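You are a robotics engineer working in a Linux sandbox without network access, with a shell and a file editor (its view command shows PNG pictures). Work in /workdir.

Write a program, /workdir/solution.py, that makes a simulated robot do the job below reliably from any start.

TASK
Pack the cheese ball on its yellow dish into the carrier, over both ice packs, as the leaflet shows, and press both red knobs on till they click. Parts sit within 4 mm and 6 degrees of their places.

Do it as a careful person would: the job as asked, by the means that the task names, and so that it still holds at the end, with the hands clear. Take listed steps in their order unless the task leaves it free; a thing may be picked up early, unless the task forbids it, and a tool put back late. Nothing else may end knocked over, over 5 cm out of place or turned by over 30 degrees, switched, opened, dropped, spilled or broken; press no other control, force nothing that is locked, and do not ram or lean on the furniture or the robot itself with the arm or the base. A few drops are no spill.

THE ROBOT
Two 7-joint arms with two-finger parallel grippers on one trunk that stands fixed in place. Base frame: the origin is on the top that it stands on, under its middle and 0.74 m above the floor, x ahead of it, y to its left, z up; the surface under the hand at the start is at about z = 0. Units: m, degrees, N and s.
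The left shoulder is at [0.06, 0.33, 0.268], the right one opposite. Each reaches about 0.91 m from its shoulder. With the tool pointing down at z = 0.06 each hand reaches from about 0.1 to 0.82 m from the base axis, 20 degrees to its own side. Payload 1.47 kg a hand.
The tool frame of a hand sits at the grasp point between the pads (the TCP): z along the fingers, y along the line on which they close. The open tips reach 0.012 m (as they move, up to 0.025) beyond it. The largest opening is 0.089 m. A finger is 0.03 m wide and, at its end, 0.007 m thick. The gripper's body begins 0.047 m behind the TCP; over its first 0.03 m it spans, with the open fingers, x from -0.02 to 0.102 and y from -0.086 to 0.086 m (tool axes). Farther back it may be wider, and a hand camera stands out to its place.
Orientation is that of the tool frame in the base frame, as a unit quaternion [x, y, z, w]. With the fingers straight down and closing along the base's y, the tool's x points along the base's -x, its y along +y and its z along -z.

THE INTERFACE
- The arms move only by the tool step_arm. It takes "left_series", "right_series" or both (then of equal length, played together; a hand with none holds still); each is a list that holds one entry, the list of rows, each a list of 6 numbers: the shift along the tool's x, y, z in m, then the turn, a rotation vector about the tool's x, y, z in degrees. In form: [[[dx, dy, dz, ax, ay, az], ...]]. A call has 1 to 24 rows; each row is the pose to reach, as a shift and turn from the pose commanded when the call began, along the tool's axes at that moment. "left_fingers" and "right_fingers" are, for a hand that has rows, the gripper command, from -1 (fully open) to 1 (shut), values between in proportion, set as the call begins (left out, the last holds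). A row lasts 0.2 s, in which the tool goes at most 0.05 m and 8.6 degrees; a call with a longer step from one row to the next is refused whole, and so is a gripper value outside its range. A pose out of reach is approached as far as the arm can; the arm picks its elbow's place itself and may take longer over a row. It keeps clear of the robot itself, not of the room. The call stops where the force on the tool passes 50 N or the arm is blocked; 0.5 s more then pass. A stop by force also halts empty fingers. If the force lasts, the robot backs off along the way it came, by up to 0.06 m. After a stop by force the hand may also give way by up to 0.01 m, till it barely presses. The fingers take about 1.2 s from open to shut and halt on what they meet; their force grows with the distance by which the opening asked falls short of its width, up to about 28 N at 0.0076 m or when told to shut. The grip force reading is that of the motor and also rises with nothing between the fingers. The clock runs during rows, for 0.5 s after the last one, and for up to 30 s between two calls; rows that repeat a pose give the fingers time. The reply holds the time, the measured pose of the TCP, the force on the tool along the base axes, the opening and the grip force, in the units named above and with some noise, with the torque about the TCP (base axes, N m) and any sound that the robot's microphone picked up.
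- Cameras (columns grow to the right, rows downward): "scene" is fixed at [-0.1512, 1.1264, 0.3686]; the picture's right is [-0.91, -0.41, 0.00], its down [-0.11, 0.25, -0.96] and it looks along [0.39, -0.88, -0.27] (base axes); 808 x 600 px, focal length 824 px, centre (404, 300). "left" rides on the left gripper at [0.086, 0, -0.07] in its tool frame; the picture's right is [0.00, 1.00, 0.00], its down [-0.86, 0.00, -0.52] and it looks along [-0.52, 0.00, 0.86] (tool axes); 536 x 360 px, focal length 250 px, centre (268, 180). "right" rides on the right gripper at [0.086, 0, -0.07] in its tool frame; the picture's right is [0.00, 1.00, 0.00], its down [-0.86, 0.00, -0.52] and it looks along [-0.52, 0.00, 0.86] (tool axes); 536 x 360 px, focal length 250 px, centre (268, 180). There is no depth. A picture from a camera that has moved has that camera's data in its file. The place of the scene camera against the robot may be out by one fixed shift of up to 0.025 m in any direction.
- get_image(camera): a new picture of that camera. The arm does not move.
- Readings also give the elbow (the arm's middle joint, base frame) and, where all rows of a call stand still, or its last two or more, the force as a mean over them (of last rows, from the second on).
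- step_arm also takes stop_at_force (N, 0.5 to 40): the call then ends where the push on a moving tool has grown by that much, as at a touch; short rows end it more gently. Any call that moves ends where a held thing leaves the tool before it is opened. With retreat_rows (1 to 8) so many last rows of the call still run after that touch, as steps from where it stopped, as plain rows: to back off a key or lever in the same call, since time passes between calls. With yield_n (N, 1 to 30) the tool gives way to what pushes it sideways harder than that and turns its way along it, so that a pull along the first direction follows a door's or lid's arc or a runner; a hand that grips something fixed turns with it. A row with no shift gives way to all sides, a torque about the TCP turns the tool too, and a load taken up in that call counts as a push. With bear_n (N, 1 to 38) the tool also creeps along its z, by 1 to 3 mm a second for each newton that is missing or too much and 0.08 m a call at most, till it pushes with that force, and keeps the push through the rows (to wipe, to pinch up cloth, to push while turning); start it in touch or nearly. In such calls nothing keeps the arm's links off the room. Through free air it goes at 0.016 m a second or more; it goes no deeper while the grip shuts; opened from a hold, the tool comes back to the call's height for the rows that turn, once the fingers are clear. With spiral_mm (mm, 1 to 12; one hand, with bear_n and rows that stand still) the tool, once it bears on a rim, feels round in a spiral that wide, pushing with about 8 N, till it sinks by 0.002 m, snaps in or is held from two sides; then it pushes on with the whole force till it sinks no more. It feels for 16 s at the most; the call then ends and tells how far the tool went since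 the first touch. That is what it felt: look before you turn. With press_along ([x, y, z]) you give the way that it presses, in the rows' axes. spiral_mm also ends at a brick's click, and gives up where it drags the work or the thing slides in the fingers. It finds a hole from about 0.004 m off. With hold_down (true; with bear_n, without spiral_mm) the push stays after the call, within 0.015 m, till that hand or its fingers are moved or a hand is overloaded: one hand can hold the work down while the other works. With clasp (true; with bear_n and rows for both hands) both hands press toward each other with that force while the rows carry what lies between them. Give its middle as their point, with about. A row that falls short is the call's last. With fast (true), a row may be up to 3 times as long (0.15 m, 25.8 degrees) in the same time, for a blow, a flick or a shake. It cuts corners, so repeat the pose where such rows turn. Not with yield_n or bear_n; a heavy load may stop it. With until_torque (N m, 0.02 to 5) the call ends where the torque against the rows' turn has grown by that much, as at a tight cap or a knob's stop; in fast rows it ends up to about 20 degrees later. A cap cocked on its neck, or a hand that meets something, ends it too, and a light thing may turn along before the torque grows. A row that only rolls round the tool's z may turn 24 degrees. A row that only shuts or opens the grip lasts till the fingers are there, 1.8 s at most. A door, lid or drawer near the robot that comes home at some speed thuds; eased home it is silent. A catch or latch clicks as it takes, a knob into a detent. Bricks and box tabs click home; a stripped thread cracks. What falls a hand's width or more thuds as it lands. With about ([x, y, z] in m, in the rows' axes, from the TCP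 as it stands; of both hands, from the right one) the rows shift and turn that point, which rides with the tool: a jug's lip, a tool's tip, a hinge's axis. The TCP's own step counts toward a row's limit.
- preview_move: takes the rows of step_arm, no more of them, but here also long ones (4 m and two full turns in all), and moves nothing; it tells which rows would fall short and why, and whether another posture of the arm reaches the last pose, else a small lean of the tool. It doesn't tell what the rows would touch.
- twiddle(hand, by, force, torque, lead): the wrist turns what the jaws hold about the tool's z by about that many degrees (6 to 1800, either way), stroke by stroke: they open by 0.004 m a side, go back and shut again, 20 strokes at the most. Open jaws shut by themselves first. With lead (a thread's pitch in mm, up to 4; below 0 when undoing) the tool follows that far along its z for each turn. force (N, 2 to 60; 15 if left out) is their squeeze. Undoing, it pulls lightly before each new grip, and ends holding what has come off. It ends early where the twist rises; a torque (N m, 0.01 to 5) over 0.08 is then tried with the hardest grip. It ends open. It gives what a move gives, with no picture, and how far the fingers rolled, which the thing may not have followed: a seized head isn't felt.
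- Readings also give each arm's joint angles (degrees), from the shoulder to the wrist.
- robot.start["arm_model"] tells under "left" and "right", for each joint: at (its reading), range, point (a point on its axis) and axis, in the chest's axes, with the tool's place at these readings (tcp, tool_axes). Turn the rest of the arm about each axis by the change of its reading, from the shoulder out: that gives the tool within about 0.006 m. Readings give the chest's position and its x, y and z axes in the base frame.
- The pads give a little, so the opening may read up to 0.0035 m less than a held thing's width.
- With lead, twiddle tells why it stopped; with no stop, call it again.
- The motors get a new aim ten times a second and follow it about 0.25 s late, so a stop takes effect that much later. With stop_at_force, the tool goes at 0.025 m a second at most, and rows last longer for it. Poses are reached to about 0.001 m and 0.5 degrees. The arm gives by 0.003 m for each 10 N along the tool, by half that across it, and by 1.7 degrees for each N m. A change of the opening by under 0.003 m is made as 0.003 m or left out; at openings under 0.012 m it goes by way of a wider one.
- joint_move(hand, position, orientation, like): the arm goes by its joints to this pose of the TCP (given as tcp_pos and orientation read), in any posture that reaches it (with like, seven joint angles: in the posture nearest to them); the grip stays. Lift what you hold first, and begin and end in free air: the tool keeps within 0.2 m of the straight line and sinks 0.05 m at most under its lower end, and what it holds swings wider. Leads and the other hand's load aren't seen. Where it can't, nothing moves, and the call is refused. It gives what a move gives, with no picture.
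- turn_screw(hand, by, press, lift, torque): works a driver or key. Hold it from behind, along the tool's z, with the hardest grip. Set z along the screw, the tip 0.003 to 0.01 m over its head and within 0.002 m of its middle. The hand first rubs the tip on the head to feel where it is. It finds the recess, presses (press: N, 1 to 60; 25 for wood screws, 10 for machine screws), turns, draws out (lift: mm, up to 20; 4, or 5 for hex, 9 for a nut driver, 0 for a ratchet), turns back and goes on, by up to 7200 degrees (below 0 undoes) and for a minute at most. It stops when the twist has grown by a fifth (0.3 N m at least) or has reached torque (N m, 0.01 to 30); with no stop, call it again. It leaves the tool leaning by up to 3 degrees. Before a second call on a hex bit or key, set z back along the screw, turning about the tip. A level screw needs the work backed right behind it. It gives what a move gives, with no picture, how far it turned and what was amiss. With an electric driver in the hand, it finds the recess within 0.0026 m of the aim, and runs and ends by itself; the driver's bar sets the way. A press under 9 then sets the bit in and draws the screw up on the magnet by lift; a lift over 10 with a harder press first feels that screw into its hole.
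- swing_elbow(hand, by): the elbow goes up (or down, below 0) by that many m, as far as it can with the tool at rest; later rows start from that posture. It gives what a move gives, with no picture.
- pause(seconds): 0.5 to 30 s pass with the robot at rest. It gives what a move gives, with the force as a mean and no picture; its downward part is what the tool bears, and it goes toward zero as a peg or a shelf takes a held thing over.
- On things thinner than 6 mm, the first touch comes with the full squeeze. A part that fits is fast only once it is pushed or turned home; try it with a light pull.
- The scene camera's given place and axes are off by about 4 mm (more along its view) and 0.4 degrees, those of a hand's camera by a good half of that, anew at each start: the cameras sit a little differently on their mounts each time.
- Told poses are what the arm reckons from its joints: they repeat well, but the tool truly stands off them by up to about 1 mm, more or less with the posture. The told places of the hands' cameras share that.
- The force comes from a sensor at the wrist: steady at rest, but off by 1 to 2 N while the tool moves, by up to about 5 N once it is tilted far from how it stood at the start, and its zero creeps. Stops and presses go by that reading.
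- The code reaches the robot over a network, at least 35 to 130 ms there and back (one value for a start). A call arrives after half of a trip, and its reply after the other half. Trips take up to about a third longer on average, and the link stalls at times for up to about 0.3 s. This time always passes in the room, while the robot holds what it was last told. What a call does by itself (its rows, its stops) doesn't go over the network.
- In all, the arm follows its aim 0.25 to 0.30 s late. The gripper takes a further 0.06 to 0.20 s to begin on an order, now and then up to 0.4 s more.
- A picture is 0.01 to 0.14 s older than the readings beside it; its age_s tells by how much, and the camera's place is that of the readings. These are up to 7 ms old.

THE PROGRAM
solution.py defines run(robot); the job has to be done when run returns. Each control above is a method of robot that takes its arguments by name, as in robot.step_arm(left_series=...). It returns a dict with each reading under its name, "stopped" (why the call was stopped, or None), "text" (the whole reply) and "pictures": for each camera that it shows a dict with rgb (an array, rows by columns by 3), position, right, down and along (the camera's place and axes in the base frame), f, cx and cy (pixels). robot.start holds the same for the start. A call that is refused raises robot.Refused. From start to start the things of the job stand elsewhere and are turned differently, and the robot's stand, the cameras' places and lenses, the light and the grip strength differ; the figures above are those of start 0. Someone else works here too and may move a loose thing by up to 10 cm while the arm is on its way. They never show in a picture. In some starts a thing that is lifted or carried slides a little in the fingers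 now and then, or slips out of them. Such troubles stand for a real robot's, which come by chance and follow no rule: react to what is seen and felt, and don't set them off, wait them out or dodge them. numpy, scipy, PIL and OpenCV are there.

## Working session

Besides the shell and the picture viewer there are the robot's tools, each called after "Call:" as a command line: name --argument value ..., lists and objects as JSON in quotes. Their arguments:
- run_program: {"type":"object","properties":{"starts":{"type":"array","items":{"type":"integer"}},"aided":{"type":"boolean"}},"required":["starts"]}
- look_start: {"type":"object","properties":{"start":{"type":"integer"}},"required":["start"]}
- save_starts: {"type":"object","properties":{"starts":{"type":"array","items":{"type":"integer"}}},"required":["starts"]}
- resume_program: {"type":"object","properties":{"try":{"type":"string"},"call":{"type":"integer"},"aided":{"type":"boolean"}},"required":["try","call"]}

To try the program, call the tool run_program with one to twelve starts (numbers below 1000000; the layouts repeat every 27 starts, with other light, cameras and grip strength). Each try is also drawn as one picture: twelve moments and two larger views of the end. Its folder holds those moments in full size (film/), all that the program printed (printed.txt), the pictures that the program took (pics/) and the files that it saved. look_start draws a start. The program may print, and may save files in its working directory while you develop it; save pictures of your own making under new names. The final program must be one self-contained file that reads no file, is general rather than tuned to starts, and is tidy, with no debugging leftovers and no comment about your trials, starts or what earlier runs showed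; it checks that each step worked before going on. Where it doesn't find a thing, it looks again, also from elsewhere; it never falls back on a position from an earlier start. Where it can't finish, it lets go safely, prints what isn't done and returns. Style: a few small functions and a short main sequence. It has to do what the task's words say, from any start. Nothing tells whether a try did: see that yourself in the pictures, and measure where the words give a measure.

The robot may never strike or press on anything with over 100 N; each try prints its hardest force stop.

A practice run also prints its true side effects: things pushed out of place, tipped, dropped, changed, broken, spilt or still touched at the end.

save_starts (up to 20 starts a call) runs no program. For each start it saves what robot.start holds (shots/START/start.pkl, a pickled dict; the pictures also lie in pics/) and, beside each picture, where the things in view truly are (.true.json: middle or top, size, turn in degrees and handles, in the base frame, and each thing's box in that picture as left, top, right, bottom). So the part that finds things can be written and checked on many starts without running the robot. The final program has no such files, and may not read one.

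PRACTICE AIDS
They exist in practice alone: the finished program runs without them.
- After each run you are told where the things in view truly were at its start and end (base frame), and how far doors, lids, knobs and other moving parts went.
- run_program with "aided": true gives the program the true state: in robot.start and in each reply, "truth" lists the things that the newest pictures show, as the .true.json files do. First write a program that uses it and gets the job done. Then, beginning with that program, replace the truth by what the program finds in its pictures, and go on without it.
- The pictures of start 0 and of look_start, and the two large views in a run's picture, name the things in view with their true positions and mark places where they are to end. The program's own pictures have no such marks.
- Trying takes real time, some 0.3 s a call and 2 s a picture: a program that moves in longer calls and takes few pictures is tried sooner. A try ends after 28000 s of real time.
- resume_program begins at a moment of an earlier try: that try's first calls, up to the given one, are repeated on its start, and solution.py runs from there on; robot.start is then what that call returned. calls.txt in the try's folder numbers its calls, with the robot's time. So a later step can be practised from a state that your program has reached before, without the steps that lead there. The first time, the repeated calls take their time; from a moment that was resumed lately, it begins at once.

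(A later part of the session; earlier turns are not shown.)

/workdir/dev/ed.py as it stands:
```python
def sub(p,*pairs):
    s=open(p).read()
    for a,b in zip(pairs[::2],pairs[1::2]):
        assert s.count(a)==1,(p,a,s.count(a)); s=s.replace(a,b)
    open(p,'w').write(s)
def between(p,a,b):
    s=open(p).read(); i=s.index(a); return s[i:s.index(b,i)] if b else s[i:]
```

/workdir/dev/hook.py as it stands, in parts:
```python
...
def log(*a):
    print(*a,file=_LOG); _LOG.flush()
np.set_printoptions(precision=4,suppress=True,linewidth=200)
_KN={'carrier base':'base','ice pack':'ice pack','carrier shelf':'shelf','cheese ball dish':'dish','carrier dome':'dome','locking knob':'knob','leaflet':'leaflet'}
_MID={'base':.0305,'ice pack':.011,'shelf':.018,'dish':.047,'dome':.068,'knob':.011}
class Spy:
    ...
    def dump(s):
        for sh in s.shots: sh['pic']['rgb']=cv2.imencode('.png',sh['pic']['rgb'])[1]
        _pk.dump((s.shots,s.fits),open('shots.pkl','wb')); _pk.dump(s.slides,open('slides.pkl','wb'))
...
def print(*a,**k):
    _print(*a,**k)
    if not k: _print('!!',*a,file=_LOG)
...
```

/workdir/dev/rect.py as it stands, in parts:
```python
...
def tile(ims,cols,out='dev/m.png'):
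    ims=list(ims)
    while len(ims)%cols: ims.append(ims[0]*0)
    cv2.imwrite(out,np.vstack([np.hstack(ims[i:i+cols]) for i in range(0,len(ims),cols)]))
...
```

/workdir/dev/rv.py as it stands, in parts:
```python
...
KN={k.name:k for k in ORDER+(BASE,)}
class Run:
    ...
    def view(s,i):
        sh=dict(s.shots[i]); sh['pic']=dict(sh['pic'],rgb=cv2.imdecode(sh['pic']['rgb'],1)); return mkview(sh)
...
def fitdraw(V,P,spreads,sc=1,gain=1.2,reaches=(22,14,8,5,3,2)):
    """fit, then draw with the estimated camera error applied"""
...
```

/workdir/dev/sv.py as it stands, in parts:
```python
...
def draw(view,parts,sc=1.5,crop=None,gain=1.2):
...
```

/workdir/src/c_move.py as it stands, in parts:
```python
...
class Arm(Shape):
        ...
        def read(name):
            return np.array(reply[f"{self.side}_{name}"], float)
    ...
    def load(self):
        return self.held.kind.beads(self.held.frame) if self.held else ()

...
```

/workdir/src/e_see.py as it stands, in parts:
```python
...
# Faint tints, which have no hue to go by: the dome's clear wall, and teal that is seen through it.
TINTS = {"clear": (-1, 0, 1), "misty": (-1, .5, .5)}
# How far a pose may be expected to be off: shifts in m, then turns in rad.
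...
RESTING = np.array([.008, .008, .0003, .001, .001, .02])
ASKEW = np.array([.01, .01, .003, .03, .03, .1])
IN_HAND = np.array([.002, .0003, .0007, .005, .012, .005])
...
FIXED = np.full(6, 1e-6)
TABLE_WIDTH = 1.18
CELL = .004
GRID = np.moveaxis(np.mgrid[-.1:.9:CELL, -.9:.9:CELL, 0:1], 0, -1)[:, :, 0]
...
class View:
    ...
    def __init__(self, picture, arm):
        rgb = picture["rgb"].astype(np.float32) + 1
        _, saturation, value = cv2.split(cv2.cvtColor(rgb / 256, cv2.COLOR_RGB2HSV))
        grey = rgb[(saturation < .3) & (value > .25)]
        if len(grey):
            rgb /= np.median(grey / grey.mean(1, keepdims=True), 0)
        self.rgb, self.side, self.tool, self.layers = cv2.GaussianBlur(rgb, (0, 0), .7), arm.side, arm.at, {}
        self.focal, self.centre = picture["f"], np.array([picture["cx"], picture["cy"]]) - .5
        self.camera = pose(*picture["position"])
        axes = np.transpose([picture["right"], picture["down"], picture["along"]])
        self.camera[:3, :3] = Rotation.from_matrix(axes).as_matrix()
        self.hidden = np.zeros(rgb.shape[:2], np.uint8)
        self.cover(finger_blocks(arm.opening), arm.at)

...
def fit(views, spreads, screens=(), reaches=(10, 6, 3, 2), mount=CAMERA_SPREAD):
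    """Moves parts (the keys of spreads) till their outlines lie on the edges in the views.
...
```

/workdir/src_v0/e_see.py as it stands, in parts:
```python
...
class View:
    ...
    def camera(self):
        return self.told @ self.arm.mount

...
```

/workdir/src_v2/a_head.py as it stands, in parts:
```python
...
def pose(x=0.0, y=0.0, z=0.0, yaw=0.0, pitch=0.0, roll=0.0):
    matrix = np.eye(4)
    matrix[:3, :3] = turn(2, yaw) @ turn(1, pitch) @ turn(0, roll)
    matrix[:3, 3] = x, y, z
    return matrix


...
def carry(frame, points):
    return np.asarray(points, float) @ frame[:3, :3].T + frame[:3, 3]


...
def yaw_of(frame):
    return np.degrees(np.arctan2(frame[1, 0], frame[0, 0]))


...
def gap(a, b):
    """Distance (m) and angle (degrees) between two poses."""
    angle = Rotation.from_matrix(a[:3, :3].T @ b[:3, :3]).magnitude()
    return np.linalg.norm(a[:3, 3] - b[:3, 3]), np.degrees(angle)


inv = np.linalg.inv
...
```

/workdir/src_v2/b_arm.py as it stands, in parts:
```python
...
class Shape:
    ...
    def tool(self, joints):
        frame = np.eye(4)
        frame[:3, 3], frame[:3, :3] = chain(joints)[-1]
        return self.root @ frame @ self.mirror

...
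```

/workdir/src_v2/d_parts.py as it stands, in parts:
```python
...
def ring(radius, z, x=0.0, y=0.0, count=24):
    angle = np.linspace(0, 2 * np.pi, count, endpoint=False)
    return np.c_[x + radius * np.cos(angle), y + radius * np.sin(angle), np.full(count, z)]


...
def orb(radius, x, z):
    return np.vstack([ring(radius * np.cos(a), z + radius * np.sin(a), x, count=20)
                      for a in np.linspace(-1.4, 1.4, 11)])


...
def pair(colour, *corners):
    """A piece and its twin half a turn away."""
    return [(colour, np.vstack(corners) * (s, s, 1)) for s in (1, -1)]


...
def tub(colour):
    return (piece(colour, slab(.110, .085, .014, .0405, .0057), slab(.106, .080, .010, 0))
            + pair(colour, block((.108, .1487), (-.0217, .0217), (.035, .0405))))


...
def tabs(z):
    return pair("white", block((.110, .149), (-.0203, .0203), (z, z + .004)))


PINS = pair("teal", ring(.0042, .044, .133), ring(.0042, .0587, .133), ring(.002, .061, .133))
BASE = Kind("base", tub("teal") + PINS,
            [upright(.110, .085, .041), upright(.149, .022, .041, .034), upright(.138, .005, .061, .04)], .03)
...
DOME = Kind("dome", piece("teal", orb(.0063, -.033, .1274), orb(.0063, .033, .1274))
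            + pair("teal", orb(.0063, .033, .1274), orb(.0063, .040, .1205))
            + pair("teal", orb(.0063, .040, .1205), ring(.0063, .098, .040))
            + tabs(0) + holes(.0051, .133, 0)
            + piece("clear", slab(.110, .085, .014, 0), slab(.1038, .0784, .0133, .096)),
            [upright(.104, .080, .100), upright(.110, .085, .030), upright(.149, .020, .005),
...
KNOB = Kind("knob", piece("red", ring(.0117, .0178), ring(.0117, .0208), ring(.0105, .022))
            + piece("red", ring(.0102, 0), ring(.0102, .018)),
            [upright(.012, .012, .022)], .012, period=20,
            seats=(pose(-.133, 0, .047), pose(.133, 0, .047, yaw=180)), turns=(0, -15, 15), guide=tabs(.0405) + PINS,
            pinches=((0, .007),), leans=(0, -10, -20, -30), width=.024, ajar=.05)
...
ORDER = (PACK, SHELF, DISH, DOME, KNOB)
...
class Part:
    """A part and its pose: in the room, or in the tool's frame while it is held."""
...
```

```bash
cd /workdir && python3 - <<'E'
import sys; sys.path.insert(0,'dev')
from ed import *
sub('src/e_see.py',
'''        self.camera = pose(*picture["position"])
        axes = np.transpose([picture["right"], picture["down"], picture["along"]])
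        self.camera[:3, :3] = Rotation.from_matrix(axes).as_matrix()
''','''        self.camera = arm.at @ MOUNT
''',
'TABLE_WIDTH = 1.18\n','MOUNT = pose(.0857, 0, -.0705, yaw=90, roll=-31.12)      # a hand camera in its tool\'s frame\nTABLE_WIDTH = 1.18\n')
E
cat > /tmp/a.py <<'E'
exec(open('dev/rv.py').read())
print(MOUNT)
ims=[]
for name,shot in (('013_start125',134),('013_start120',72),('013_start127',58),('013_start121',97)):
    R=Run(name); i=max(i for i,f in enumerate(R.fits) if f['shots'][-1]==shot)
    V,P=R.fit(i); im=fitdraw(V[-1:],P,[IN_HAND,RESTING],sc=2.5)
    ims.append(im[290:690,470:870])
tile(ims,2)
print(R.shots[5]['rd']['right_orientation'])
E
python3 /tmp/a.py
```

```text
[[ 0.    -0.856 -0.517  0.086]
 [ 1.     0.     0.     0.   ]
 [ 0.    -0.517  0.856 -0.07 ]
 [ 0.     0.     0.     1.   ]]
[0.723, 0.691, 0.001, 0.0]
```

View /workdir/dev/m.png

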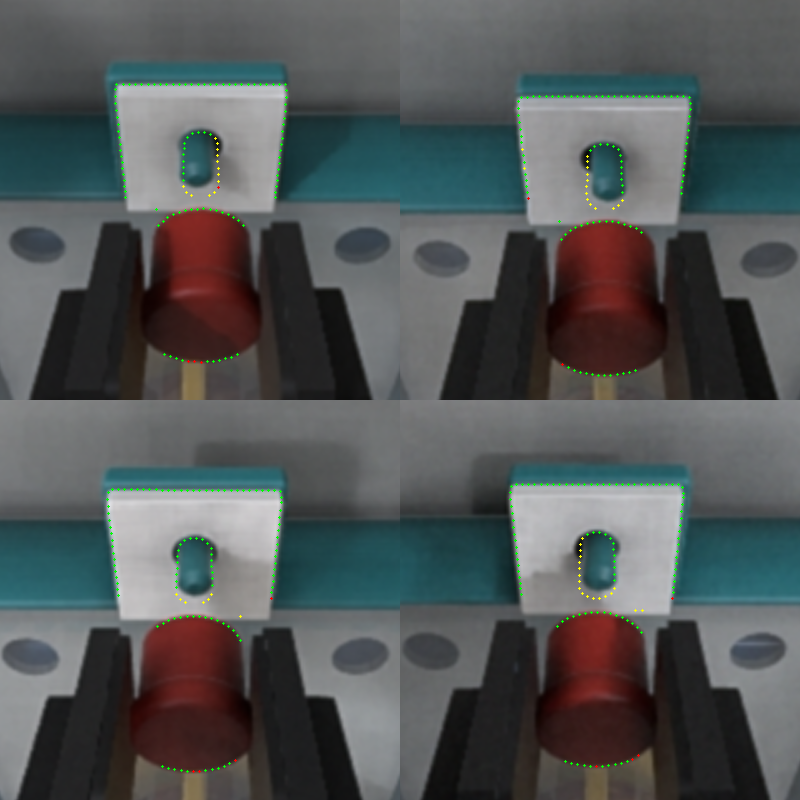

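```bash
cd /workdir && cat > dev/kn.py <<'E'
exec(open('dev/rv.py').read())
import glob,re
def knobcases(pat='runs/01[2-9]_start*'):
    out=[]
    for name in sorted(glob.glob(pat)):
        name=name[5:]; R=Run(name)
        L=open(f'runs/{name}/log.txt').read().split('\n'); last=None; n=0; bad=False
        for l in L:
            m=re.match(r'\s+FIT(\d+) knob held',l)
            if m: last=int(m[1]); first=last if first is None else first
            if '=====' in l: n=0; last=first=None; bad=False
            if 'SLID' in l: bad=True
            if 'LOWER knob' in l and last is not None and n==0 and not bad:
                n=1; f=R.fits[last]; i=f['shots'][-1]; sh=R.shots[i]; v=R.view(i)
                tk=min([t for t in sh['truth'] if t['name']=='locking knob'],key=lambda t:np.linalg.norm(v.tool[:3,3]-t['centre']))
                tb=[t for t in sh['truth'] if t['name']=='carrier base'][0]
                out.append(dict(name=name,v=v,knob=R.fits[first]['parts'][0][1],base=f['parts'][1][2],tk=tk,TB=pose(*tb['centre'][:2],0,tb['yaw']),above=float(l.split()[-1])))
    return out
def evalk(C,guide,knob=KNOB,show=False):
    E=[];S=[];ims=[]
    for c in C:
        v=c['v']; k=Part(knob,c['knob'].copy(),True); b=Part(replace(BASE,pieces=guide),c['base'].copy())
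        sh=fit([v],{k:IN_HAND,b:RESTING},[k],(14,8,5,3,2)); kf=v.tool@k.frame
        pin=lambda B:min((carry(B,(s*.133,0,.06)) for s in(1,-1)),key=lambda q:np.linalg.norm(q-kf[:3,3]))
        H=pose(yaw=yaw_of(v.tool))[:3,:3]
        ek=1000*(carry(kf,(0,0,.011))-c['tk']['centre'])@H; eb=1000*(pin(b.frame)-pin(c['TB']))@H
        E.append(np.r_[(ek-eb)[:2],ek,eb[:2]]); S.append([sh[k],sh[b]]); c['fit']=(k,b)
    E=np.array(E); S=np.array(S)
    print('mean',E.mean(0).round(1),'sd',E.std(0).round(1),'max rel',np.abs(E[:,:2]).max(0).round(1),'share',S.mean(0).round(2),S.min(0).round(2))
    return E
E
cat > /tmp/a.py <<'E'
exec(open('dev/kn.py').read())
C=knobcases(); print(len(C))
pickle.dump(None,open('/tmp/x','wb'))
evalk(C,KNOB.guide)
cov=[('cover',c) for _,c in tabs(.0405)]
for r,top in ((.004,.061),(.0036,.061),(.004,.060),(.0036,.060),(.0036,.059)):
    P=pair("teal",ring(r,.0445,.133),orb(r,.133,top-r))
    print(r,top); evalk(C,P); evalk(C,P+tub('teal')); evalk(C,P+tub('teal')[1:])
E
python3 /tmp/a.py
```

```text
30
mean [ 2.   0.2  0.2 -0.   0.3 -1.8 -0.2] sd [1.6 1.1 2.  0.5 1.3 1.9 1.1] max rel [6.8 2.7] share [0.84 0.63] [0.52 0.34]
0.004 0.061
mean [ 1.6  0.  -0.1 -0.   0.4 -1.7 -0. ] sd [1.8 0.9 2.1 0.5 1.3 1.8 0.8] max rel [7.6 2. ] share [0.83 0.39] [0.56 0.28]
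mean [ 0.1 -0.  -0.2 -0.   0.4 -0.3  0. ] sd [1.1 0.9 2.2 0.5 1.2 1.7 0.9] max rel [4.3 1.7] share [0.84 0.33] [0.54 0.1 ]
mean [ 0.1 -0.1 -0.1 -0.   0.4 -0.2  0.1] sd [1.1 0.9 2.1 0.5 1.3 1.7 0.8] max rel [4.2 1.9] share [0.83 0.21] [0.52 0.07]
0.0036 0.061
mean [ 1.  -0.  -0.1 -0.   0.4 -1.1  0. ] sd [1.7 0.8 2.1 0.5 1.3 1.7 0.8] max rel [7.  1.8] share [0.83 0.43] [0.52 0.34]
mean [ 0.1 -0.  -0.2 -0.   0.4 -0.3  0. ] sd [1.1 0.9 2.2 0.5 1.2 1.7 0.9] max rel [4.3 1.7] share [0.84 0.33] [0.54 0.1 ]
mean [ 0.1 -0.1 -0.1 -0.   0.4 -0.2  0.1] sd [1.1 0.9 2.1 0.5 1.3 1.7 0.8] max rel [4.2 1.9] share [0.83 0.21] [0.52 0.07]
0.004 0.06
mean [ 1.8  0.  -0.1 -0.   0.4 -1.8 -0. ] sd [1.6 0.9 2.1 0.5 1.3 1.8 0.8] max rel [7.3 2. ] share [0.83 0.42] [0.52 0.3 ]
mean [ 0.1 -0.  -0.2 -0.   0.4 -0.3  0. ] sd [1.1 0.9 2.2 0.5 1.2 1.7 0.9] max rel [4.3 1.7] share [0.84 0.33] [0.54 0.1 ]
mean [ 0.1 -0.1 -0.1 -0.   0.4 -0.2  0.1] sd [1.1 0.9 2.1 0.5 1.3 1.7 0.8] max rel [4.2 1.9] share [0.83 0.21] [0.52 0.07]
0.0036 0.06
mean [ 1.4 -0.1 -0.  -0.   0.4 -1.5  0. ] sd [1.5 0.9 2.1 0.5 1.3 1.7 0.8] max rel [7.1 1.8] share [0.83 0.44] [0.52 0.34]
mean [ 0.1 -0.  -0.2 -0.   0.4 -0.3  0. ] sd [1.1 0.9 2.2 0.5 1.2 1.7 0.9] max rel [4.3 1.7] share [0.84 0.32] [0.54 0.1 ]
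mean [ 0.1 -0.1 -0.1 -0.   0.4 -0.2  0.1] sd [1.1 0.9 2.1 0.5 1.3 1.7 0.8] max rel [4.2 1.9] share [0.83 0.21] [0.52 0.07]
0.0036 0.059
mean [ 1.8 -0.1 -0.  -0.   0.4 -1.8  0.1] sd [1.5 0.9 2.1 0.5 1.3 1.7 0.8] max rel [7.7 1.7] share [0.83 0.43] [0.52 0.3 ]
mean [ 0.1 -0.  -0.2 -0.   0.4 -0.3  0. ] sd [1.1 0.9 2.2 0.5 1.2 1.7 0.9] max rel [4.3 1.7] share [0.84 0.33] [0.54 0.1 ]
mean [ 0.1 -0.1 -0.1 -0.   0.4 -0.2  0.1] sd [1.1 0.9 2.1 0.5 1.3 1.7 0.8] max rel [4.2 1.9] share [0.83 0.21] [0.52 0.07]
```

```bash
cd /workdir && cat > /tmp/a.py <<'E'
exec(open('dev/kn.py').read())
C=knobcases()
P=pair("teal",ring(.0038,.0445,.133),orb(.0038,.133,.061-.0038))
G=P+tub('teal')
E=evalk(C,G)
print([(c['name'][2:3]+c['name'][9:],e[0].round(1).item()) for c,e in zip(C,E)])
ims=[]
for c in C[::8]:
    k=Part(KNOB,c['knob'].copy(),True); b=Part(replace(BASE,pieces=G),c['base'].copy())
    im=fitdraw([c['v']],[k,b],[IN_HAND,RESTING],sc=2); ims.append(im[170:520,250:820])
tile(ims,2)
E
python3 /tmp/a.py
```

```text
mean [ 0.1 -0.  -0.2 -0.   0.4 -0.3  0. ] sd [1.1 0.9 2.2 0.5 1.2 1.7 0.9] max rel [4.3 1.7] share [0.84 0.32] [0.54 0.1 ]
[('20', 0.1), ('20', 0.1), ('211', -0.4), ('211', -0.5), ('211', 0.4), ('22', 4.3), ('22', 2.9), ('24', 0.3), ('24', -0.8), ('3110', -0.8), ('3110', -0.1), ('3119', -1.2), ('3119', -0.8), ('3119', -0.4), ('3120', -0.3), ('3120', -0.6), ('3121', 0.8), ('3121', -0.9), ('3122', 0.4), ('3123', 0.3), ('3123', -1.3), ('3124', 0.7), ('3124', -0.0), ('3125', 0.1), ('3125', -0.2), ('3125', 0.5), ('3125', 0.3), ('3126', -0.3), ('3127', -0.9), ('3127', 0.4)]
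```

View /workdir/dev/m.png

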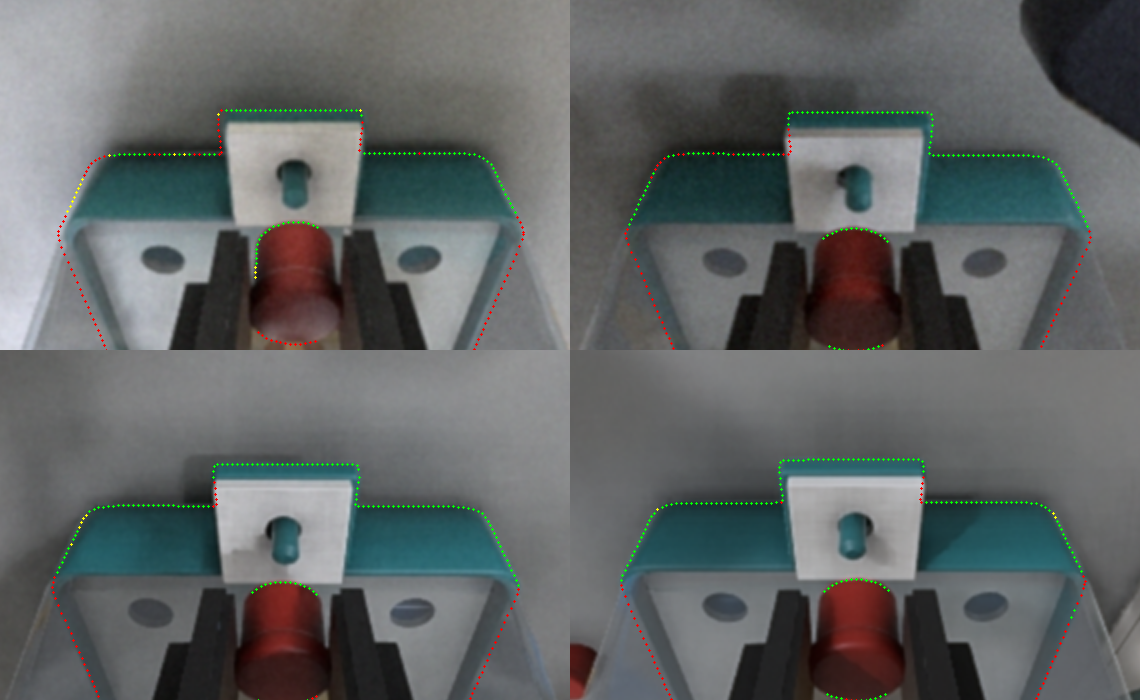

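```bash
cd /workdir && cat > /tmp/a.py <<'E'
exec(open('dev/kn.py').read())
C=knobcases()
for r,top in ((.0038,.061),(.0038,.060),(.0035,.0605)):
    P=pair("teal",ring(r,.0445,.133),orb(r,.133,top-r))
    E=evalk(C,P+tub('misty')); print(E[5:7].round(1))
ims=[]
for c in (C[5],C[6],C[0],C[16]):
    k=Part(KNOB,c['knob'].copy(),True); b=Part(replace(BASE,pieces=P+tub('misty')),c['base'].copy())
    im=fitdraw([c['v']],[k,b],[IN_HAND,RESTING],sc=2); ims.append(im[200:600,330:740]); print(1000*fit.errors[c['v'].side], c['above'])
tile(ims,2)
E
python3 /tmp/a.py
```

```text
mean [ 0.2 -0.  -0.  -0.   0.4 -0.2  0. ] sd [1.2 0.9 2.4 0.5 1.2 1.8 0.8] max rel [4.7 1.8] share [0.82 0.76] [0.52 0.48]
[[ 4.7 -0.   7.8  0.5  4.4  3.1  0.5]
 [ 3.2 -0.7  5.1 -0.1  4.3  1.9  0.6]]
mean [ 0.2 -0.  -0.  -0.   0.3 -0.2  0. ] sd [1.2 0.9 2.4 0.5 1.2 1.8 0.8] max rel [4.8 1.8] share [0.82 0.75] [0.52 0.52]
[[ 4.8 -0.1  7.9  0.5  4.4  3.1  0.6]
 [ 3.3 -0.7  5.1 -0.1  4.3  1.9  0.6]]
mean [ 0.2 -0.  -0.  -0.   0.3 -0.2  0. ] sd [1.2 0.9 2.4 0.5 1.2 1.8 0.8] max rel [4.8 1.7] share [0.82 0.76] [0.52 0.54]
[[ 4.8 -0.1  7.9  0.5  4.4  3.1  0.7]
 [ 3.3 -0.7  5.2 -0.1  4.3  1.9  0.6]]
[ 0.201 -1.359  3.496  3.766  0.844  0.337] 20.0
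[ 0.132 -0.728  3.485  2.717  0.15  -0.103] 17.6
[-2.257  1.824 -2.511 -1.197 -0.599  0.677] 0.4
[ 0.511 -0.442  1.06   1.78   1.408  0.676] 13.8
```

View /workdir/dev/m.png

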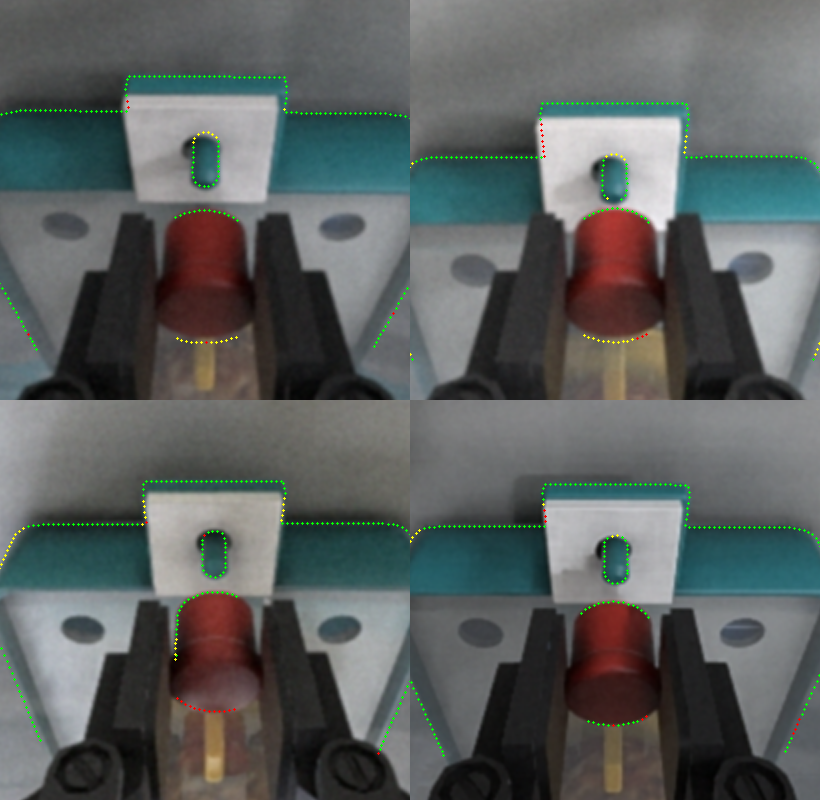

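```bash
cd /workdir && cat > dev/slips.py <<'E'
import glob,re,pickle,sys,numpy as np
for name in sorted(sum([glob.glob(p) for p in sys.argv[1:]],[])):
    L=open(f'{name}/log.txt').read().split('\n'); S,_=pickle.load(open(f'{name}/shots.pkl','rb')); t0=None
    for i,l in enumerate(L):
        m=re.match(r'(\d+) (\d+\.\d) (\w+) (\w) \[([^\]]*)\]',l)
        if m:
            n,t,call,p=int(m[1]),float(m[2]),m[3],np.array(eval(m[5]))
            if "_fingers': 1.0" in l: t0,p0,path,pl=t,p,0,p
            elif t0: path+=np.linalg.norm(p-pl); pl=p
        k=re.match(r'!! .*the (.*) slipped',l)
        if k:
            key={'ice pack':'ice pack','shelf':'carrier shelf','dish':'cheese ball dish','dome':'carrier dome','knob':'locking knob'}[k[1]]
            T=[x for s in S if n<s['n']<n+25 for x in s['truth'] or () if x['name']==key]
            x=min(T,key=lambda x:np.linalg.norm(p[:2]-x['centre'][:2])) if T else None
            print(name[5:],k[1],'call',n,call,f'dt {t-t0:.1f} path {path:.2f} at',p.round(2),'->',x and (x['centre'],x['yaw'],x.get('tilt')))
E
python3 dev/slips.py 'runs/012*' 'runs/013*'; grep -n -B3 "refused" runs/013_start117/log.txt | head -8 | cut -c1-330;  grep -n -B3 "!! .*refused" runs/013_start119/log.txt | head -8 | cut -c1-330
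```

```text
012_start9 ice pack call 24 join dt 6.4 path 0.41 at [0.4  0.15 0.21] -> ([0.392, 0.166, 0.021], -54.0, 4)
012_start9 ice pack call 242 join dt 98.8 path 8.06 at [0.4  0.2  0.46] -> ([0.385, 0.165, 0.021], -52.0, 4)
013_start114 ice pack call 63 join dt 11.7 path 1.10 at [ 0.45 -0.29  0.38] -> ([0.484, -0.251, 0.011], 66.0, 180)
013_start114 ice pack call 85 step dt 3.0 path 0.06 at [ 0.47 -0.27  0.09] -> ([0.471, -0.254, 0.011], 66.0, 180)
013_start117 ice pack call 44 join dt 5.4 path 0.24 at [0.28 0.19 0.21] -> ([0.246, 0.192, 0.011], 71.0, 0)
013_start117 ice pack call 67 join dt 4.1 path 0.18 at [0.24 0.17 0.21] -> ([0.229, 0.199, 0.011], 44.0, 0)
013_start120 shelf call 93 step dt 2.5 path 0.06 at [ 0.3  -0.29  0.1 ] -> ([0.384, -0.273, 0.018], -167.0, 0)
013_start120 knob call 332 join dt 11.6 path 0.70 at [0.42 0.29 0.59] -> ([0.235, 0.019, 0.011], -110.0, 0)
013_start120 knob call 405 join dt 33.5 path 4.17 at [ 0.38 -0.19  0.45] -> ([0.221, 0.153, 0.011], 54.0, 180)
013_start121 shelf call 107 step dt 2.8 path 0.06 at [ 0.44 -0.42  0.1 ] -> ([0.456, -0.512, 0.018], 102.0, 0)
013_start121 shelf call 131 join dt 4.2 path 0.15 at [ 0.45 -0.42  0.19] -> ([0.468, -0.508, 0.018], 102.0, 0)
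013_start121 dish call 189 join dt 4.6 path 0.18 at [ 0.21 -0.3   0.23] -> ([0.261, -0.415, 0.047], 114.0, 0)
163-126 190.8 step r [0.4177, -0.2859, 0.5841] F [-0.4, -0.4, -0.1] M [0.06, -0.05, 0.0] w 0.0745 0.2 {'right_fingers': -0.685} 
164-127 193.0 join r [0.3552, 0.0818, 0.4646] q [64, 15, -13, 59, 4, 107, -15] 1.9 de 3 F [-0.6, -0.1, -0.3]  
165-128 joint_move REFUSED it found no way there; nothing moved {'hand': 'right', 'position': [0.2064053277321322, 0.37037046301990945, 0.21041029526156885], 'like': [61.96374789348516, 49.561367099242005, 32.199383215729085, 55.00274583975664, -25.989658341131644, 71.19465713433505, 10.0], 'orientation': [0.7708419035247392, 0.
166:!! Trying again: the right arm refused a move: it found no way there; nothing moved.
--
180-140 207.9 step r [0.4166, -0.2855, 0.5843] F [-0.3, -0.2, 0.1] M [0.03, -0.03, -0.01] w 0.0745 0.2 {'right_fingers': -0.685} 
181-141 209.8 join r [0.3451, 0.0794, 0.4768] q [73, 15, -24, 56, 7, 109, -18] 2.9 de 3 F [-0.3, -0.3, 0.6]  
182-142 joint_move REFUSED it found no way there; nothing moved {'hand': 'right', 'position': [0.2060276768717072, 0.3704504189106718, 0.2104103402705575], 'like': [70.69482757818881, 46.58404954637638, 14.317382227292768, 55.71142574115348, -11.435660033388785, 68.83112842760886, 5.0], 'orientation': [0.7743845346357943, 0.6266
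273-192 278.1 join r [0.3584, -0.5591, 0.2098] q [-14, -18, -22, 137, -7, 60, -91] 1.0 de 2 F [0.2, 0.3, 0.3]  
274-193 280.7 join r [0.4612, -0.2826, 0.3306] q [-38, -20, 37, 115, 12, 80, -9] 0.6 de 1 F [0.0, 0.1, 0.3]  
275-194 joint_move REFUSED it found no way there; nothing moved {'hand': 'right', 'position': [0.48745791777914005, -0.1684626211064219, 0.2099999999838922], 'like': [-68.58238122124084, 21.82614798433201, 96.42103286371446, 120.46418154612076, -24.224527361449873, 64.22684246168956, 30.0], 'orientation': [0.9966380144147555, 0.
276:!! Trying again: the right arm refused a move: it found no way there; nothing moved.
```

```bash
cd /workdir && sed -n '226,263p' runs/013_start125/log.txt | grep -v get_image | cut -c1-170; grep -n "50 N\|force on the tool pass" runs/013_start125/log.txt | cut -c1-250; sed -n '84,89p' runs/013_start114/log.txt | cut -c1-170; grep -h "bear_n" runs/01[23]*/log.txt | grep snap | sed 's/.*bear_n.: //; s/}.*//' | sort | uniq -c
```

```text
  SLID dome [ 1.5 -0.2  0.7] [ 0.  -2.  -0.2] shot 47 before err [ 0.5 -0.4 -0.3] yaw 0.1 tilt 0.7/1 after err [ 0.4 -1.7 -1.1] yaw 0.2 tilt 1.5/1
  FIT31 dome held share 0.57 moved [-2.8  0.6 -0.4] [ 0.2  1.  -0. ] err [ 0.5 -0.  -1.6] yaw 0.2 tilt 0.7/1
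  FIT31 base share 1.00 moved [0.  1.2 0.1] [-0.   0.  -0.1] err [ 0.1  1.6 -0.4] yaw 0.1 tilt 0.0/0
163 250.9 step l [0.3945, 0.0197, 0.2147] F [0.3, -0.1, -2.6] M [0.02, 0.04, -0.01] w 0.0128 27.8 {'stop_at_force': 5} 
  FIT32 dome held share 0.48 moved [-0.9  0.4 -0. ] [0.2 0.4 0. ] err [ 0.5  0.3 -1.9] yaw 0.2 tilt 0.2/0
  FIT32 base share 1.00 moved [0.7 0.1 0. ] [-0.  0.  0.] err [-0.1  2.3 -0.3] yaw 0.2 tilt 0.0/0
  FIT33 dome held share 0.48 moved [-0.3  0.2 -0.2] [0.1 0.1 0. ] err [ 0.6  0.5 -2.1] yaw 0.2 tilt 0.3/0
  FIT33 base share 0.99 moved [ 0.5 -0.2  0.1] [-0.  0.  0.] err [ 0.   2.9 -0.3] yaw 0.2 tilt 0.0/0
165 253.9 step l [0.3958, 0.0212, 0.2035] F [0.4, -1.3, -1.4] M [0.03, 0.03, -0.01] w 0.0128 28.0 {'stop_at_force': 5} ['stopped in row 11 (left hand): the force on the t
  LOWER dome above 18.0
166 256.5 step l [0.3945, 0.0227, 0.2949] F [0.3, -0.1, -2.7] M [0.02, 0.04, 0.0] w 0.0128 28.0  
  SLID dome [-0.4  0.  -0.8] [ 0.5 -1.7 -0. ] shot 49 before err [ 0.5  0.9 -1.9] yaw 0.2 tilt 0.2/1 after err [ 0.2 -1.7 -0.9] yaw 0.1 tilt 1.9/1
  FIT34 dome held share 0.56 moved [-3.1  0.6 -0.4] [0.2 1.  0. ] err [ 0.3  0.1 -1.4] yaw 0.2 tilt 0.9/1
  FIT34 base share 0.99 moved [-1.1  0.1  0.1] [-0.  0. -0.] err [ 0.   1.8 -0.2] yaw 0.2 tilt 0.0/0
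168 261.3 step l [0.3953, 0.0198, 0.2148] F [0.4, -0.1, -2.5] M [0.03, 0.06, 0.0] w 0.0128 27.8 {'stop_at_force': 5} 
  SLID dome [-0.5  0.2 -1.6] [-0.1  0.6  0. ] shot 50 before err [ 0.2 -1.1 -1.5] yaw 0.2 tilt 0.3/0 after err [ 0.3 -0.4  0.1] yaw 0.2 tilt 0.4/0
  FIT35 dome held share 0.52 moved [-0.7  0.3 -1.1] [ 0.1 -0.   0.1] err [ 0.4  0.3 -1. ] yaw 0.2 tilt 0.3/0
  FIT35 base share 1.00 moved [ 0.5 -0.4  0.2] [-0.  0. -0.] err [ 0.3  2.3 -0. ] yaw 0.1 tilt 0.0/0
  FIT36 dome held share 0.52 moved [-0.2  0.1 -0.6] [0.1 0.1 0. ] err [ 0.5  0.4 -1.6] yaw 0.3 tilt 0.4/0
  FIT36 base share 1.00 moved [ 0.9 -0.1  0.1] [-0.  0.  0.] err [0.3 3.2 0.1] yaw 0.2 tilt 0.0/0
170 264.7 step l [0.3952, 0.0203, 0.2026] F [0.6, -0.6, -2.1] M [-0.02, 0.05, -0.01] w 0.0128 27.6 {'stop_at_force': 5} ['stopped in row 11 (left hand): the force on the 
  LOWER dome above 17.2
171 267.3 step l [0.3942, 0.0224, 0.2954] F [0.2, 0.0, -2.8] M [0.0, 0.04, -0.01] w 0.0128 28.3  
  SURVEY [('base', 0.395, 0.019, 96), ('knob', 0.354, -0.214, 1), ('knob', 0.258, -0.212, 0)] 
===== dome left cost 0.0 lean -10.0 TO TABLE
172 269.1 join l [0.3941, 0.0221, 0.3219] q [20, -11, 17, 114, 12, 70, 130] 3.5 de 4 F [0.3, 0.1, -2.7]  
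173 271.1 join l [0.4305, 0.1861, 0.3201] q [13, -15, 6, 117, 4, 80, 65] 0.6 de 1 F [1.3, 0.5, -2.3]  
174 273.2 join l [0.402, 0.3405, 0.322] q [4, -18, -4, 119, -2, 89, 0] 0.4 de 1 F [-0.1, 0.2, -2.3]  
175 274.2 join l [0.4013, 0.3401, 0.2545] q [4, -18, -4, 129, -2, 78, 0] 0.3 de 1 F [0.1, 0.0, -2.4]  
177 279.6 step l [0.4021, 0.3404, 0.1743] F [0.2, 0.2, -2.6] M [-0.03, 0.01, 0.01] w 0.0128 27.6 {'stop_at_force': 5} 
  LOWER dome above 30.0
178 281.0 step l [0.402, 0.3404, 0.1742] F [0.2, 0.1, 0.0] M [-0.01, 0.03, 0.0] w 0.0292 0.1 {'left_fingers': 0.348} 
179 284.8 step l [0.4024, 0.34, 0.2844] F [0.2, 0.1, -0.1] M [0.0, 0.03, 0.0] w 0.0292 0.0  
596:392 621.7 step l [0.3808, 0.1207, 0.074] F [-0.1, 0.0, 0.8] M [0.0, 0.03, 0.0] w 0.0236 27.9 {'bear_n': 37} ['stopped in row 9 (left hand): the force on the tool passed its limit at 50 N (the readings are from after the ']
61 get_image right shot 17
  TRUESLIDE ice pack [0.4 0.5 4.9] tilt 0 shots 16 17
  SLID ice pack [ 1.1 -0.4  4.7] [ 0.1  0.2 -0. ] shot 17 before err [ 0.5 -0.1  5.4] yaw -0.1 tilt 0.5/0 after err [0.8 0.4 0.6] yaw -0.1 tilt 0.5/0
  FIT10 ice pack held share 0.81 moved [-0.1  0.  -0.5] [ 0.   0.1 -0.1] err [0.9 0.4 0.2] yaw -0.1 tilt 0.4/0
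  FIT10 base share 0.17 moved [2.7 4.8 0.1] [0.  0.  0.3] err [ 1.3  0.4 -0.4] yaw 0.3 tilt 0.0/0
!! Trying again: the base is not where it was.
      1 12
     18 24
      5 37
```

```bash
cd /workdir && python3 - <<'E'
import sys; sys.path.insert(0,'dev')
from ed import *
sub('src/d_parts.py',
'PINS = pair("teal", ring(.0042, .044, .133), ring(.0042, .0587, .133), ring(.002, .061, .133))','PINS = pair("teal", ring(.0038, .0445, .133), orb(.0038, .133, .0572))',
'guide=tabs(.0405) + PINS','guide=DOME.guide')
E
cat > /tmp/a.py <<'E'
exec(open('dev/rv.py').read())
import re,glob
low=[]
for name in sorted(glob.glob('runs/01[23]_start*')):
    L=open(name+'/log.txt').read().split('\n')
    for a,l in zip(L,L[1:]):
        m=re.match(r'\s+FIT(\d+) base share (\S+)',l)
        if m and float(m[2])<.4 and 'knob' not in a: low.append((name[5:],int(m[1]),float(m[2]),a.split()[1]))
print(low)
ims=[]
for name,i in (('013_start114',10),)+tuple(x[:2] for x in low if x[0]!='013_start114' and x[0]!='012_start9')[::3][:3]:
    R=Run(name); V,P=R.fit(i); ims.append(fitdraw(V[-1:],P,[IN_HAND if P[0].held else ASKEW,RESTING],sc=1))
tile(ims,2)
E
python3 /tmp/a.py
```

```text
[('012_start0', 10, 0.39, 'ice'), ('012_start0', 11, 0.25, 'ice'), ('012_start0', 12, 0.38, 'ice'), ('012_start0', 29, 0.39, 'dish'), ('012_start11', 24, 0.3, 'dish'), ('012_start2', 27, 0.33, 'dish'), ('012_start2', 30, 0.26, 'dish'), ('012_start4', 10, 0.31, 'ice'), ('012_start4', 12, 0.38, 'ice'), ('012_start4', 24, 0.3, 'dish'), ('012_start6', 13, 0.25, 'ice'), ('012_start9', 33, 0.25, 'ice'), ('013_start110', 31, 0.36, 'dish'), ('013_start114', 10, 0.17, 'ice'), ('013_start121', 4, 0.1, 'ice'), ('013_start121', 12, 0.33, 'ice'), ('013_start121', 38, 0.32, 'dish'), ('013_start124', 10, 0.32, 'ice'), ('013_start125',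 24, 0.34, 'dish'), ('013_start125', 27, 0.37, 'dish'), ('013_start127', 27, 0.33, 'dish')]
```

View /workdir/dev/m.png

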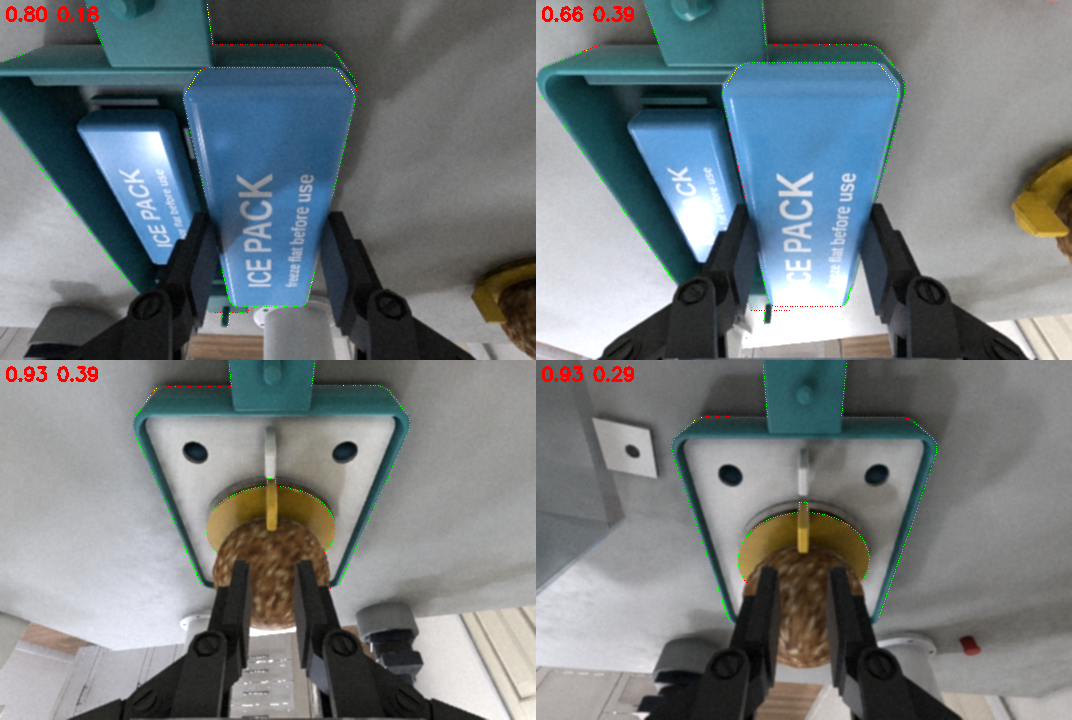

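```bash
cd /workdir && cat > dev/gd.py <<'E'
exec(open('dev/rv.py').read())
import glob,re
MID={'ice pack':.011,'shelf':.018,'dish':.047,'dome':.068,'knob':.011}
TN={'base':'carrier base','ice pack':'ice pack','shelf':'carrier shelf','dish':'cheese ball dish','dome':'carrier dome','knob':'locking knob'}
def seatcases(pat):
    out=[]
    for name in sorted(glob.glob(pat)):
        name=name[5:]; R=Run(name)
        L=open(f'runs/{name}/log.txt').read().split('\n'); fs=[]; bad=False
        for l in L:
            m=re.match(r'\s+FIT(\d+) .* held',l)
            if m: fs.append(int(m[1]))
            if '=====' in l: fs=[]; bad=False
            if 'TRUESLIDE' in l or '!!' in l or ('SLID' in l and name<'013'): bad=True
            if 'LOWER' in l and len(fs)==3 and not bad:
                f=R.fits[fs[0]]; kind=KN[f['parts'][0][0]]; shots=R.fits[fs[-1]]['shots']; V=[R.view(i) for i in shots]; sh=R.shots[shots[-1]]
                tk=min([t for t in sh['truth'] if t['name']==TN[kind.name]],key=lambda t:np.linalg.norm(V[-1].tool[:3,3]-t['centre']))
                tb=[t for t in sh['truth'] if t['name']=='carrier base'][0]
                g=[s['gripped'] for s in pickle.load(open(f'runs/{name}/slides.pkl','rb')) if s['shot']==shots[0]][0] if name>'013' else f['parts'][0][1]
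                out.append(dict(name=name,V=V,kind=kind,held=g,base=f['parts'][1][1],tk=tk,TB=pose(*tb['centre'][:2],0,tb['yaw']),above=float(l.split()[-1]))); bad=True
    return out
def evals(C,guide=None,use=(0,1),joint=True):
    E=[];S=[]
    for c in C:
        V=c['V']; k=Part(c['kind'],c['held'].copy(),True); b=Part(replace(BASE,pieces=guide or c['kind'].guide),c['base'].copy()); s=[]
        for i in use: s.append(fit([V[i]],{k:IN_HAND,b:RESTING},[k],(22,14,8,5,3,2)))
        if joint: fit(V,{k:IN_HAND,b:RESTING},[k],(4,3,2))
        v=V[-1]; kf=v.tool@k.frame; H=pose(yaw=yaw_of(v.tool))[:3,:3]
        TB=min((c['TB'],c['TB']@pose(yaw=180)),key=lambda f:gap(f,b.frame)[1]); q=carry(inv(b.frame),kf[:3,3])*(1,1,0)
        ek=1000*(carry(kf,(0,0,MID[k.kind.name]))-c['tk']['centre'])@H; eb=1000*(carry(b.frame,q)-carry(TB,q))@H
        E.append(np.r_[(ek-eb)[:2],ek[2]]); S.append([min(x[k] for x in s),min(x[b] for x in s)]); c['fit']=(k,b)
    E=np.array(E); S=np.array(S)
    print(f"{C[0]['kind'].name:8} n {len(C)} mean",E.mean(0).round(1),'sd',E.std(0).round(1),'max',np.abs(E).max(0).round(1),'share',S.mean(0).round(2),S.min(0).round(2))
    return E
E
cat > /tmp/a.py <<'E'
exec(open('dev/gd.py').read())
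C=seatcases('runs/01[23]_start*')
for kind in ORDER:
    c=[x for x in C if x['kind'] is kind]
    if kind not in (DOME,KNOB): evals(c,tub('teal')+PINS)
    evals(c,tub('misty')+PINS)
    evals(c,tub('misty')+PINS,joint=False)
R=Run('013_start114'); i=max(i for i,f in enumerate(R.fits) if f['parts'][0][0]=='ice pack' and not f['parts'][0][3]); V,P=R.fit(i); cv2.imwrite('dev/m.png',draw(V[0],P,sc=1))
E
python3 /tmp/a.py
```

```text
ice pack n 28 mean [-0.   0.1 -0.6] sd [0.7 0.6 0.4] max [1.7 1.2 1.4] share [0.79 0.63] [0.39 0.29]
ice pack n 28 mean [-0.2  0.6 -0.4] sd [1.9 2.4 1.3] max [ 8.8 12.4  6.1] share [0.77 0.71] [0.39 0.3 ]
ice pack n 28 mean [ 0.1  0.5 -0.3] sd [2.1 2.3 1.2] max [ 8.3 12.3  5.6] share [0.77 0.71] [0.39 0.3 ]
shelf    n 12 mean [ 0.7 -0.   0.1] sd [0.5 0.4 0.4] max [1.4 0.8 0.7] share [0.83 0.78] [0.78 0.49]
shelf    n 12 mean [ 0.7 -0.1  0.1] sd [0.5 0.4 0.3] max [1.4 0.7 0.6] share [0.83 0.76] [0.78 0.7 ]
shelf    n 12 mean [ 0.7 -0.1  0.1] sd [0.5 0.4 0.3] max [1.4 0.8 0.7] share [0.83 0.76] [0.78 0.7 ]
dish     n 12 mean [-0.6  0.1 -1. ] sd [0.4 0.3 0.4] max [1.2 0.6 1.7] share [0.99 0.55] [0.96 0.32]
dish     n 12 mean [-0.7  0.1 -1.1] sd [0.4 0.3 0.4] max [1.2 0.6 1.8] share [0.99 0.88] [0.96 0.76]
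dish     n 12 mean [-0.6  0.1 -1.1] sd [0.4 0.3 0.4] max [1.3 0.6 1.8] share [0.99 0.88] [0.96 0.76]
dome     n 16 mean [-0.6  0.1 -2.3] sd [1.1 0.5 0.8] max [2.7 0.9 4.1] share [0.48 0.87] [0.27 0.63]
dome     n 16 mean [-0.3  0.1 -1.8] sd [1.2 0.5 0.9] max [2.8 1.  4.4] share [0.48 0.87] [0.27 0.63]
knob     n 34 mean [0.2 0.1 0.4] sd [1.  0.9 1. ] max [4.2 1.8 4.1] share [0.73 0.71] [0.2  0.59]
knob     n 34 mean [0.3 0.1 0.4] sd [1.1 0.8 1.1] max [4.5 1.8 4.2] share [0.73 0.71] [0.2  0.59]
```

View /workdir/dev/m.png

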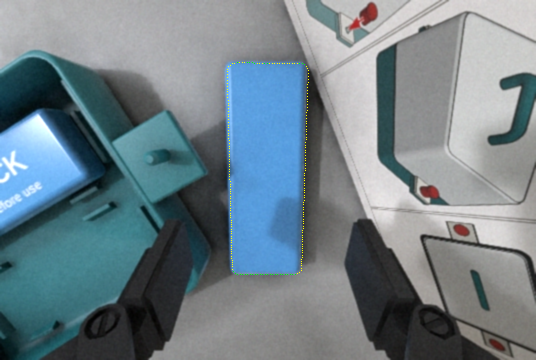

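```bash
cd /workdir && cat > /tmp/a.py <<'E'
exec(open('dev/gd.py').read())
C=seatcases('runs/01[23]_start*')
for mix in ((-1,2,-1),(-1,1.6,-.6)):
    TINTS['misty']=mix; print(mix)
    for kind in ORDER:
        c=[x for x in C if x['kind'] is kind]
        for x in c:
            for v in x['V']: v.layers.pop('misty',None)
        evals(c,tub('misty')+PINS)
E
python3 /tmp/a.py
```

```text
(-1, 2, -1)
ice pack n 28 mean [ 0.   0.1 -0.6] sd [0.9 0.6 0.4] max [2.8 1.2 1.3] share [0.78 0.71] [0.37 0.35]
shelf    n 12 mean [ 0.7 -0.1 -0. ] sd [0.5 0.4 0.3] max [1.3 0.7 0.6] share [0.83 0.77] [0.79 0.75]
dish     n 12 mean [-0.5  0.2 -1. ] sd [0.4 0.3 0.4] max [1.2 0.6 1.6] share [0.99 0.84] [0.96 0.75]
dome     n 16 mean [-0.7  0.1 -2.2] sd [1.  0.4 0.9] max [2.5 0.8 4.1] share [0.5  0.89] [0.32 0.64]
knob     n 34 mean [0.2 0.1 0.5] sd [1.  0.8 1. ] max [4.1 1.7 4.1] share [0.71 0.71] [0.2  0.51]
(-1, 1.6, -0.6)
ice pack n 28 mean [ 0.1  0.1 -0.6] sd [0.9 0.6 0.4] max [3.1 1.1 1.3] share [0.79 0.72] [0.38 0.35]
shelf    n 12 mean [ 0.7 -0.1  0. ] sd [0.5 0.4 0.3] max [1.3 0.7 0.6] share [0.83 0.77] [0.78 0.74]
dish     n 12 mean [-0.6  0.2 -1.1] sd [0.4 0.3 0.4] max [1.2 0.6 1.7] share [0.99 0.87] [0.96 0.82]
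dome     n 16 mean [-0.6  0.1 -2.2] sd [1.  0.4 0.9] max [2.6 0.8 4. ] share [0.49 0.89] [0.27 0.63]
knob     n 34 mean [0.2 0.1 0.5] sd [1.  0.8 1. ] max [4.1 1.7 4.1] share [0.72 0.71] [0.2  0.55]
```

```bash
cd /workdir && python3 - <<'E'
import sys; sys.path.insert(0,'dev')
from ed import *
sub('src/e_see.py','"misty": (-1, .5, .5)','"misty": (-1, 2, -1)')
E
cat > /tmp/a.py <<'E'
exec(open('dev/gd.py').read())
C=[x for x in seatcases('runs/01[23]_start*') if x['kind'] is DOME]
E=evals(C); print([(c['name'][9:],*e.round(1).tolist(),c['above']) for c,e in zip(C,E)])
ims=[]
for j in np.argsort(-np.abs(E[:,0]))[:2]:
    c=C[j]
    for v in c['V']:
        k=Part(DOME,c['held'].copy(),True); b=Part(replace(BASE,pieces=DOME.guide),c['base'].copy())
        ims.append(fitdraw([v],[k,b],[IN_HAND,RESTING],sc=1))
tile(ims,2)
E
python3 /tmp/a.py
```

```text
dome     n 16 mean [-0.7  0.1 -2.2] sd [1.  0.4 0.9] max [2.5 0.8 4.1] share [0.5  0.89] [0.32 0.64]
[('0', 0.2, 0.3, -3.5, -1.2), ('11', -1.5, -0.1, -2.0, -0.9), ('4', -0.1, 0.5, -1.7, -0.1), ('6', 0.3, 0.3, -1.1, 0.1), ('6', -0.2, -0.4, -4.1, 1.1), ('110', 0.4, 0.2, -3.1, -1.1), ('119', -0.1, 0.1, -2.0, -0.6), ('120', -2.4, 0.7, -1.4, 16.7), ('121', -0.0, -0.4, -1.4, 0.1), ('122', -1.5, 0.7, -3.1, -0.1), ('123', 0.1, -0.2, -1.4, -0.5), ('124', 0.4, 0.2, -1.4, -0.8), ('125', -2.0, -0.2, -1.8, 18.0), ('125', -2.5, -0.1, -1.7, 0.1), ('126', -0.1, 0.8, -2.9, -1.1), ('127', -1.2, -0.6, -2.6, -0.4)]
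```

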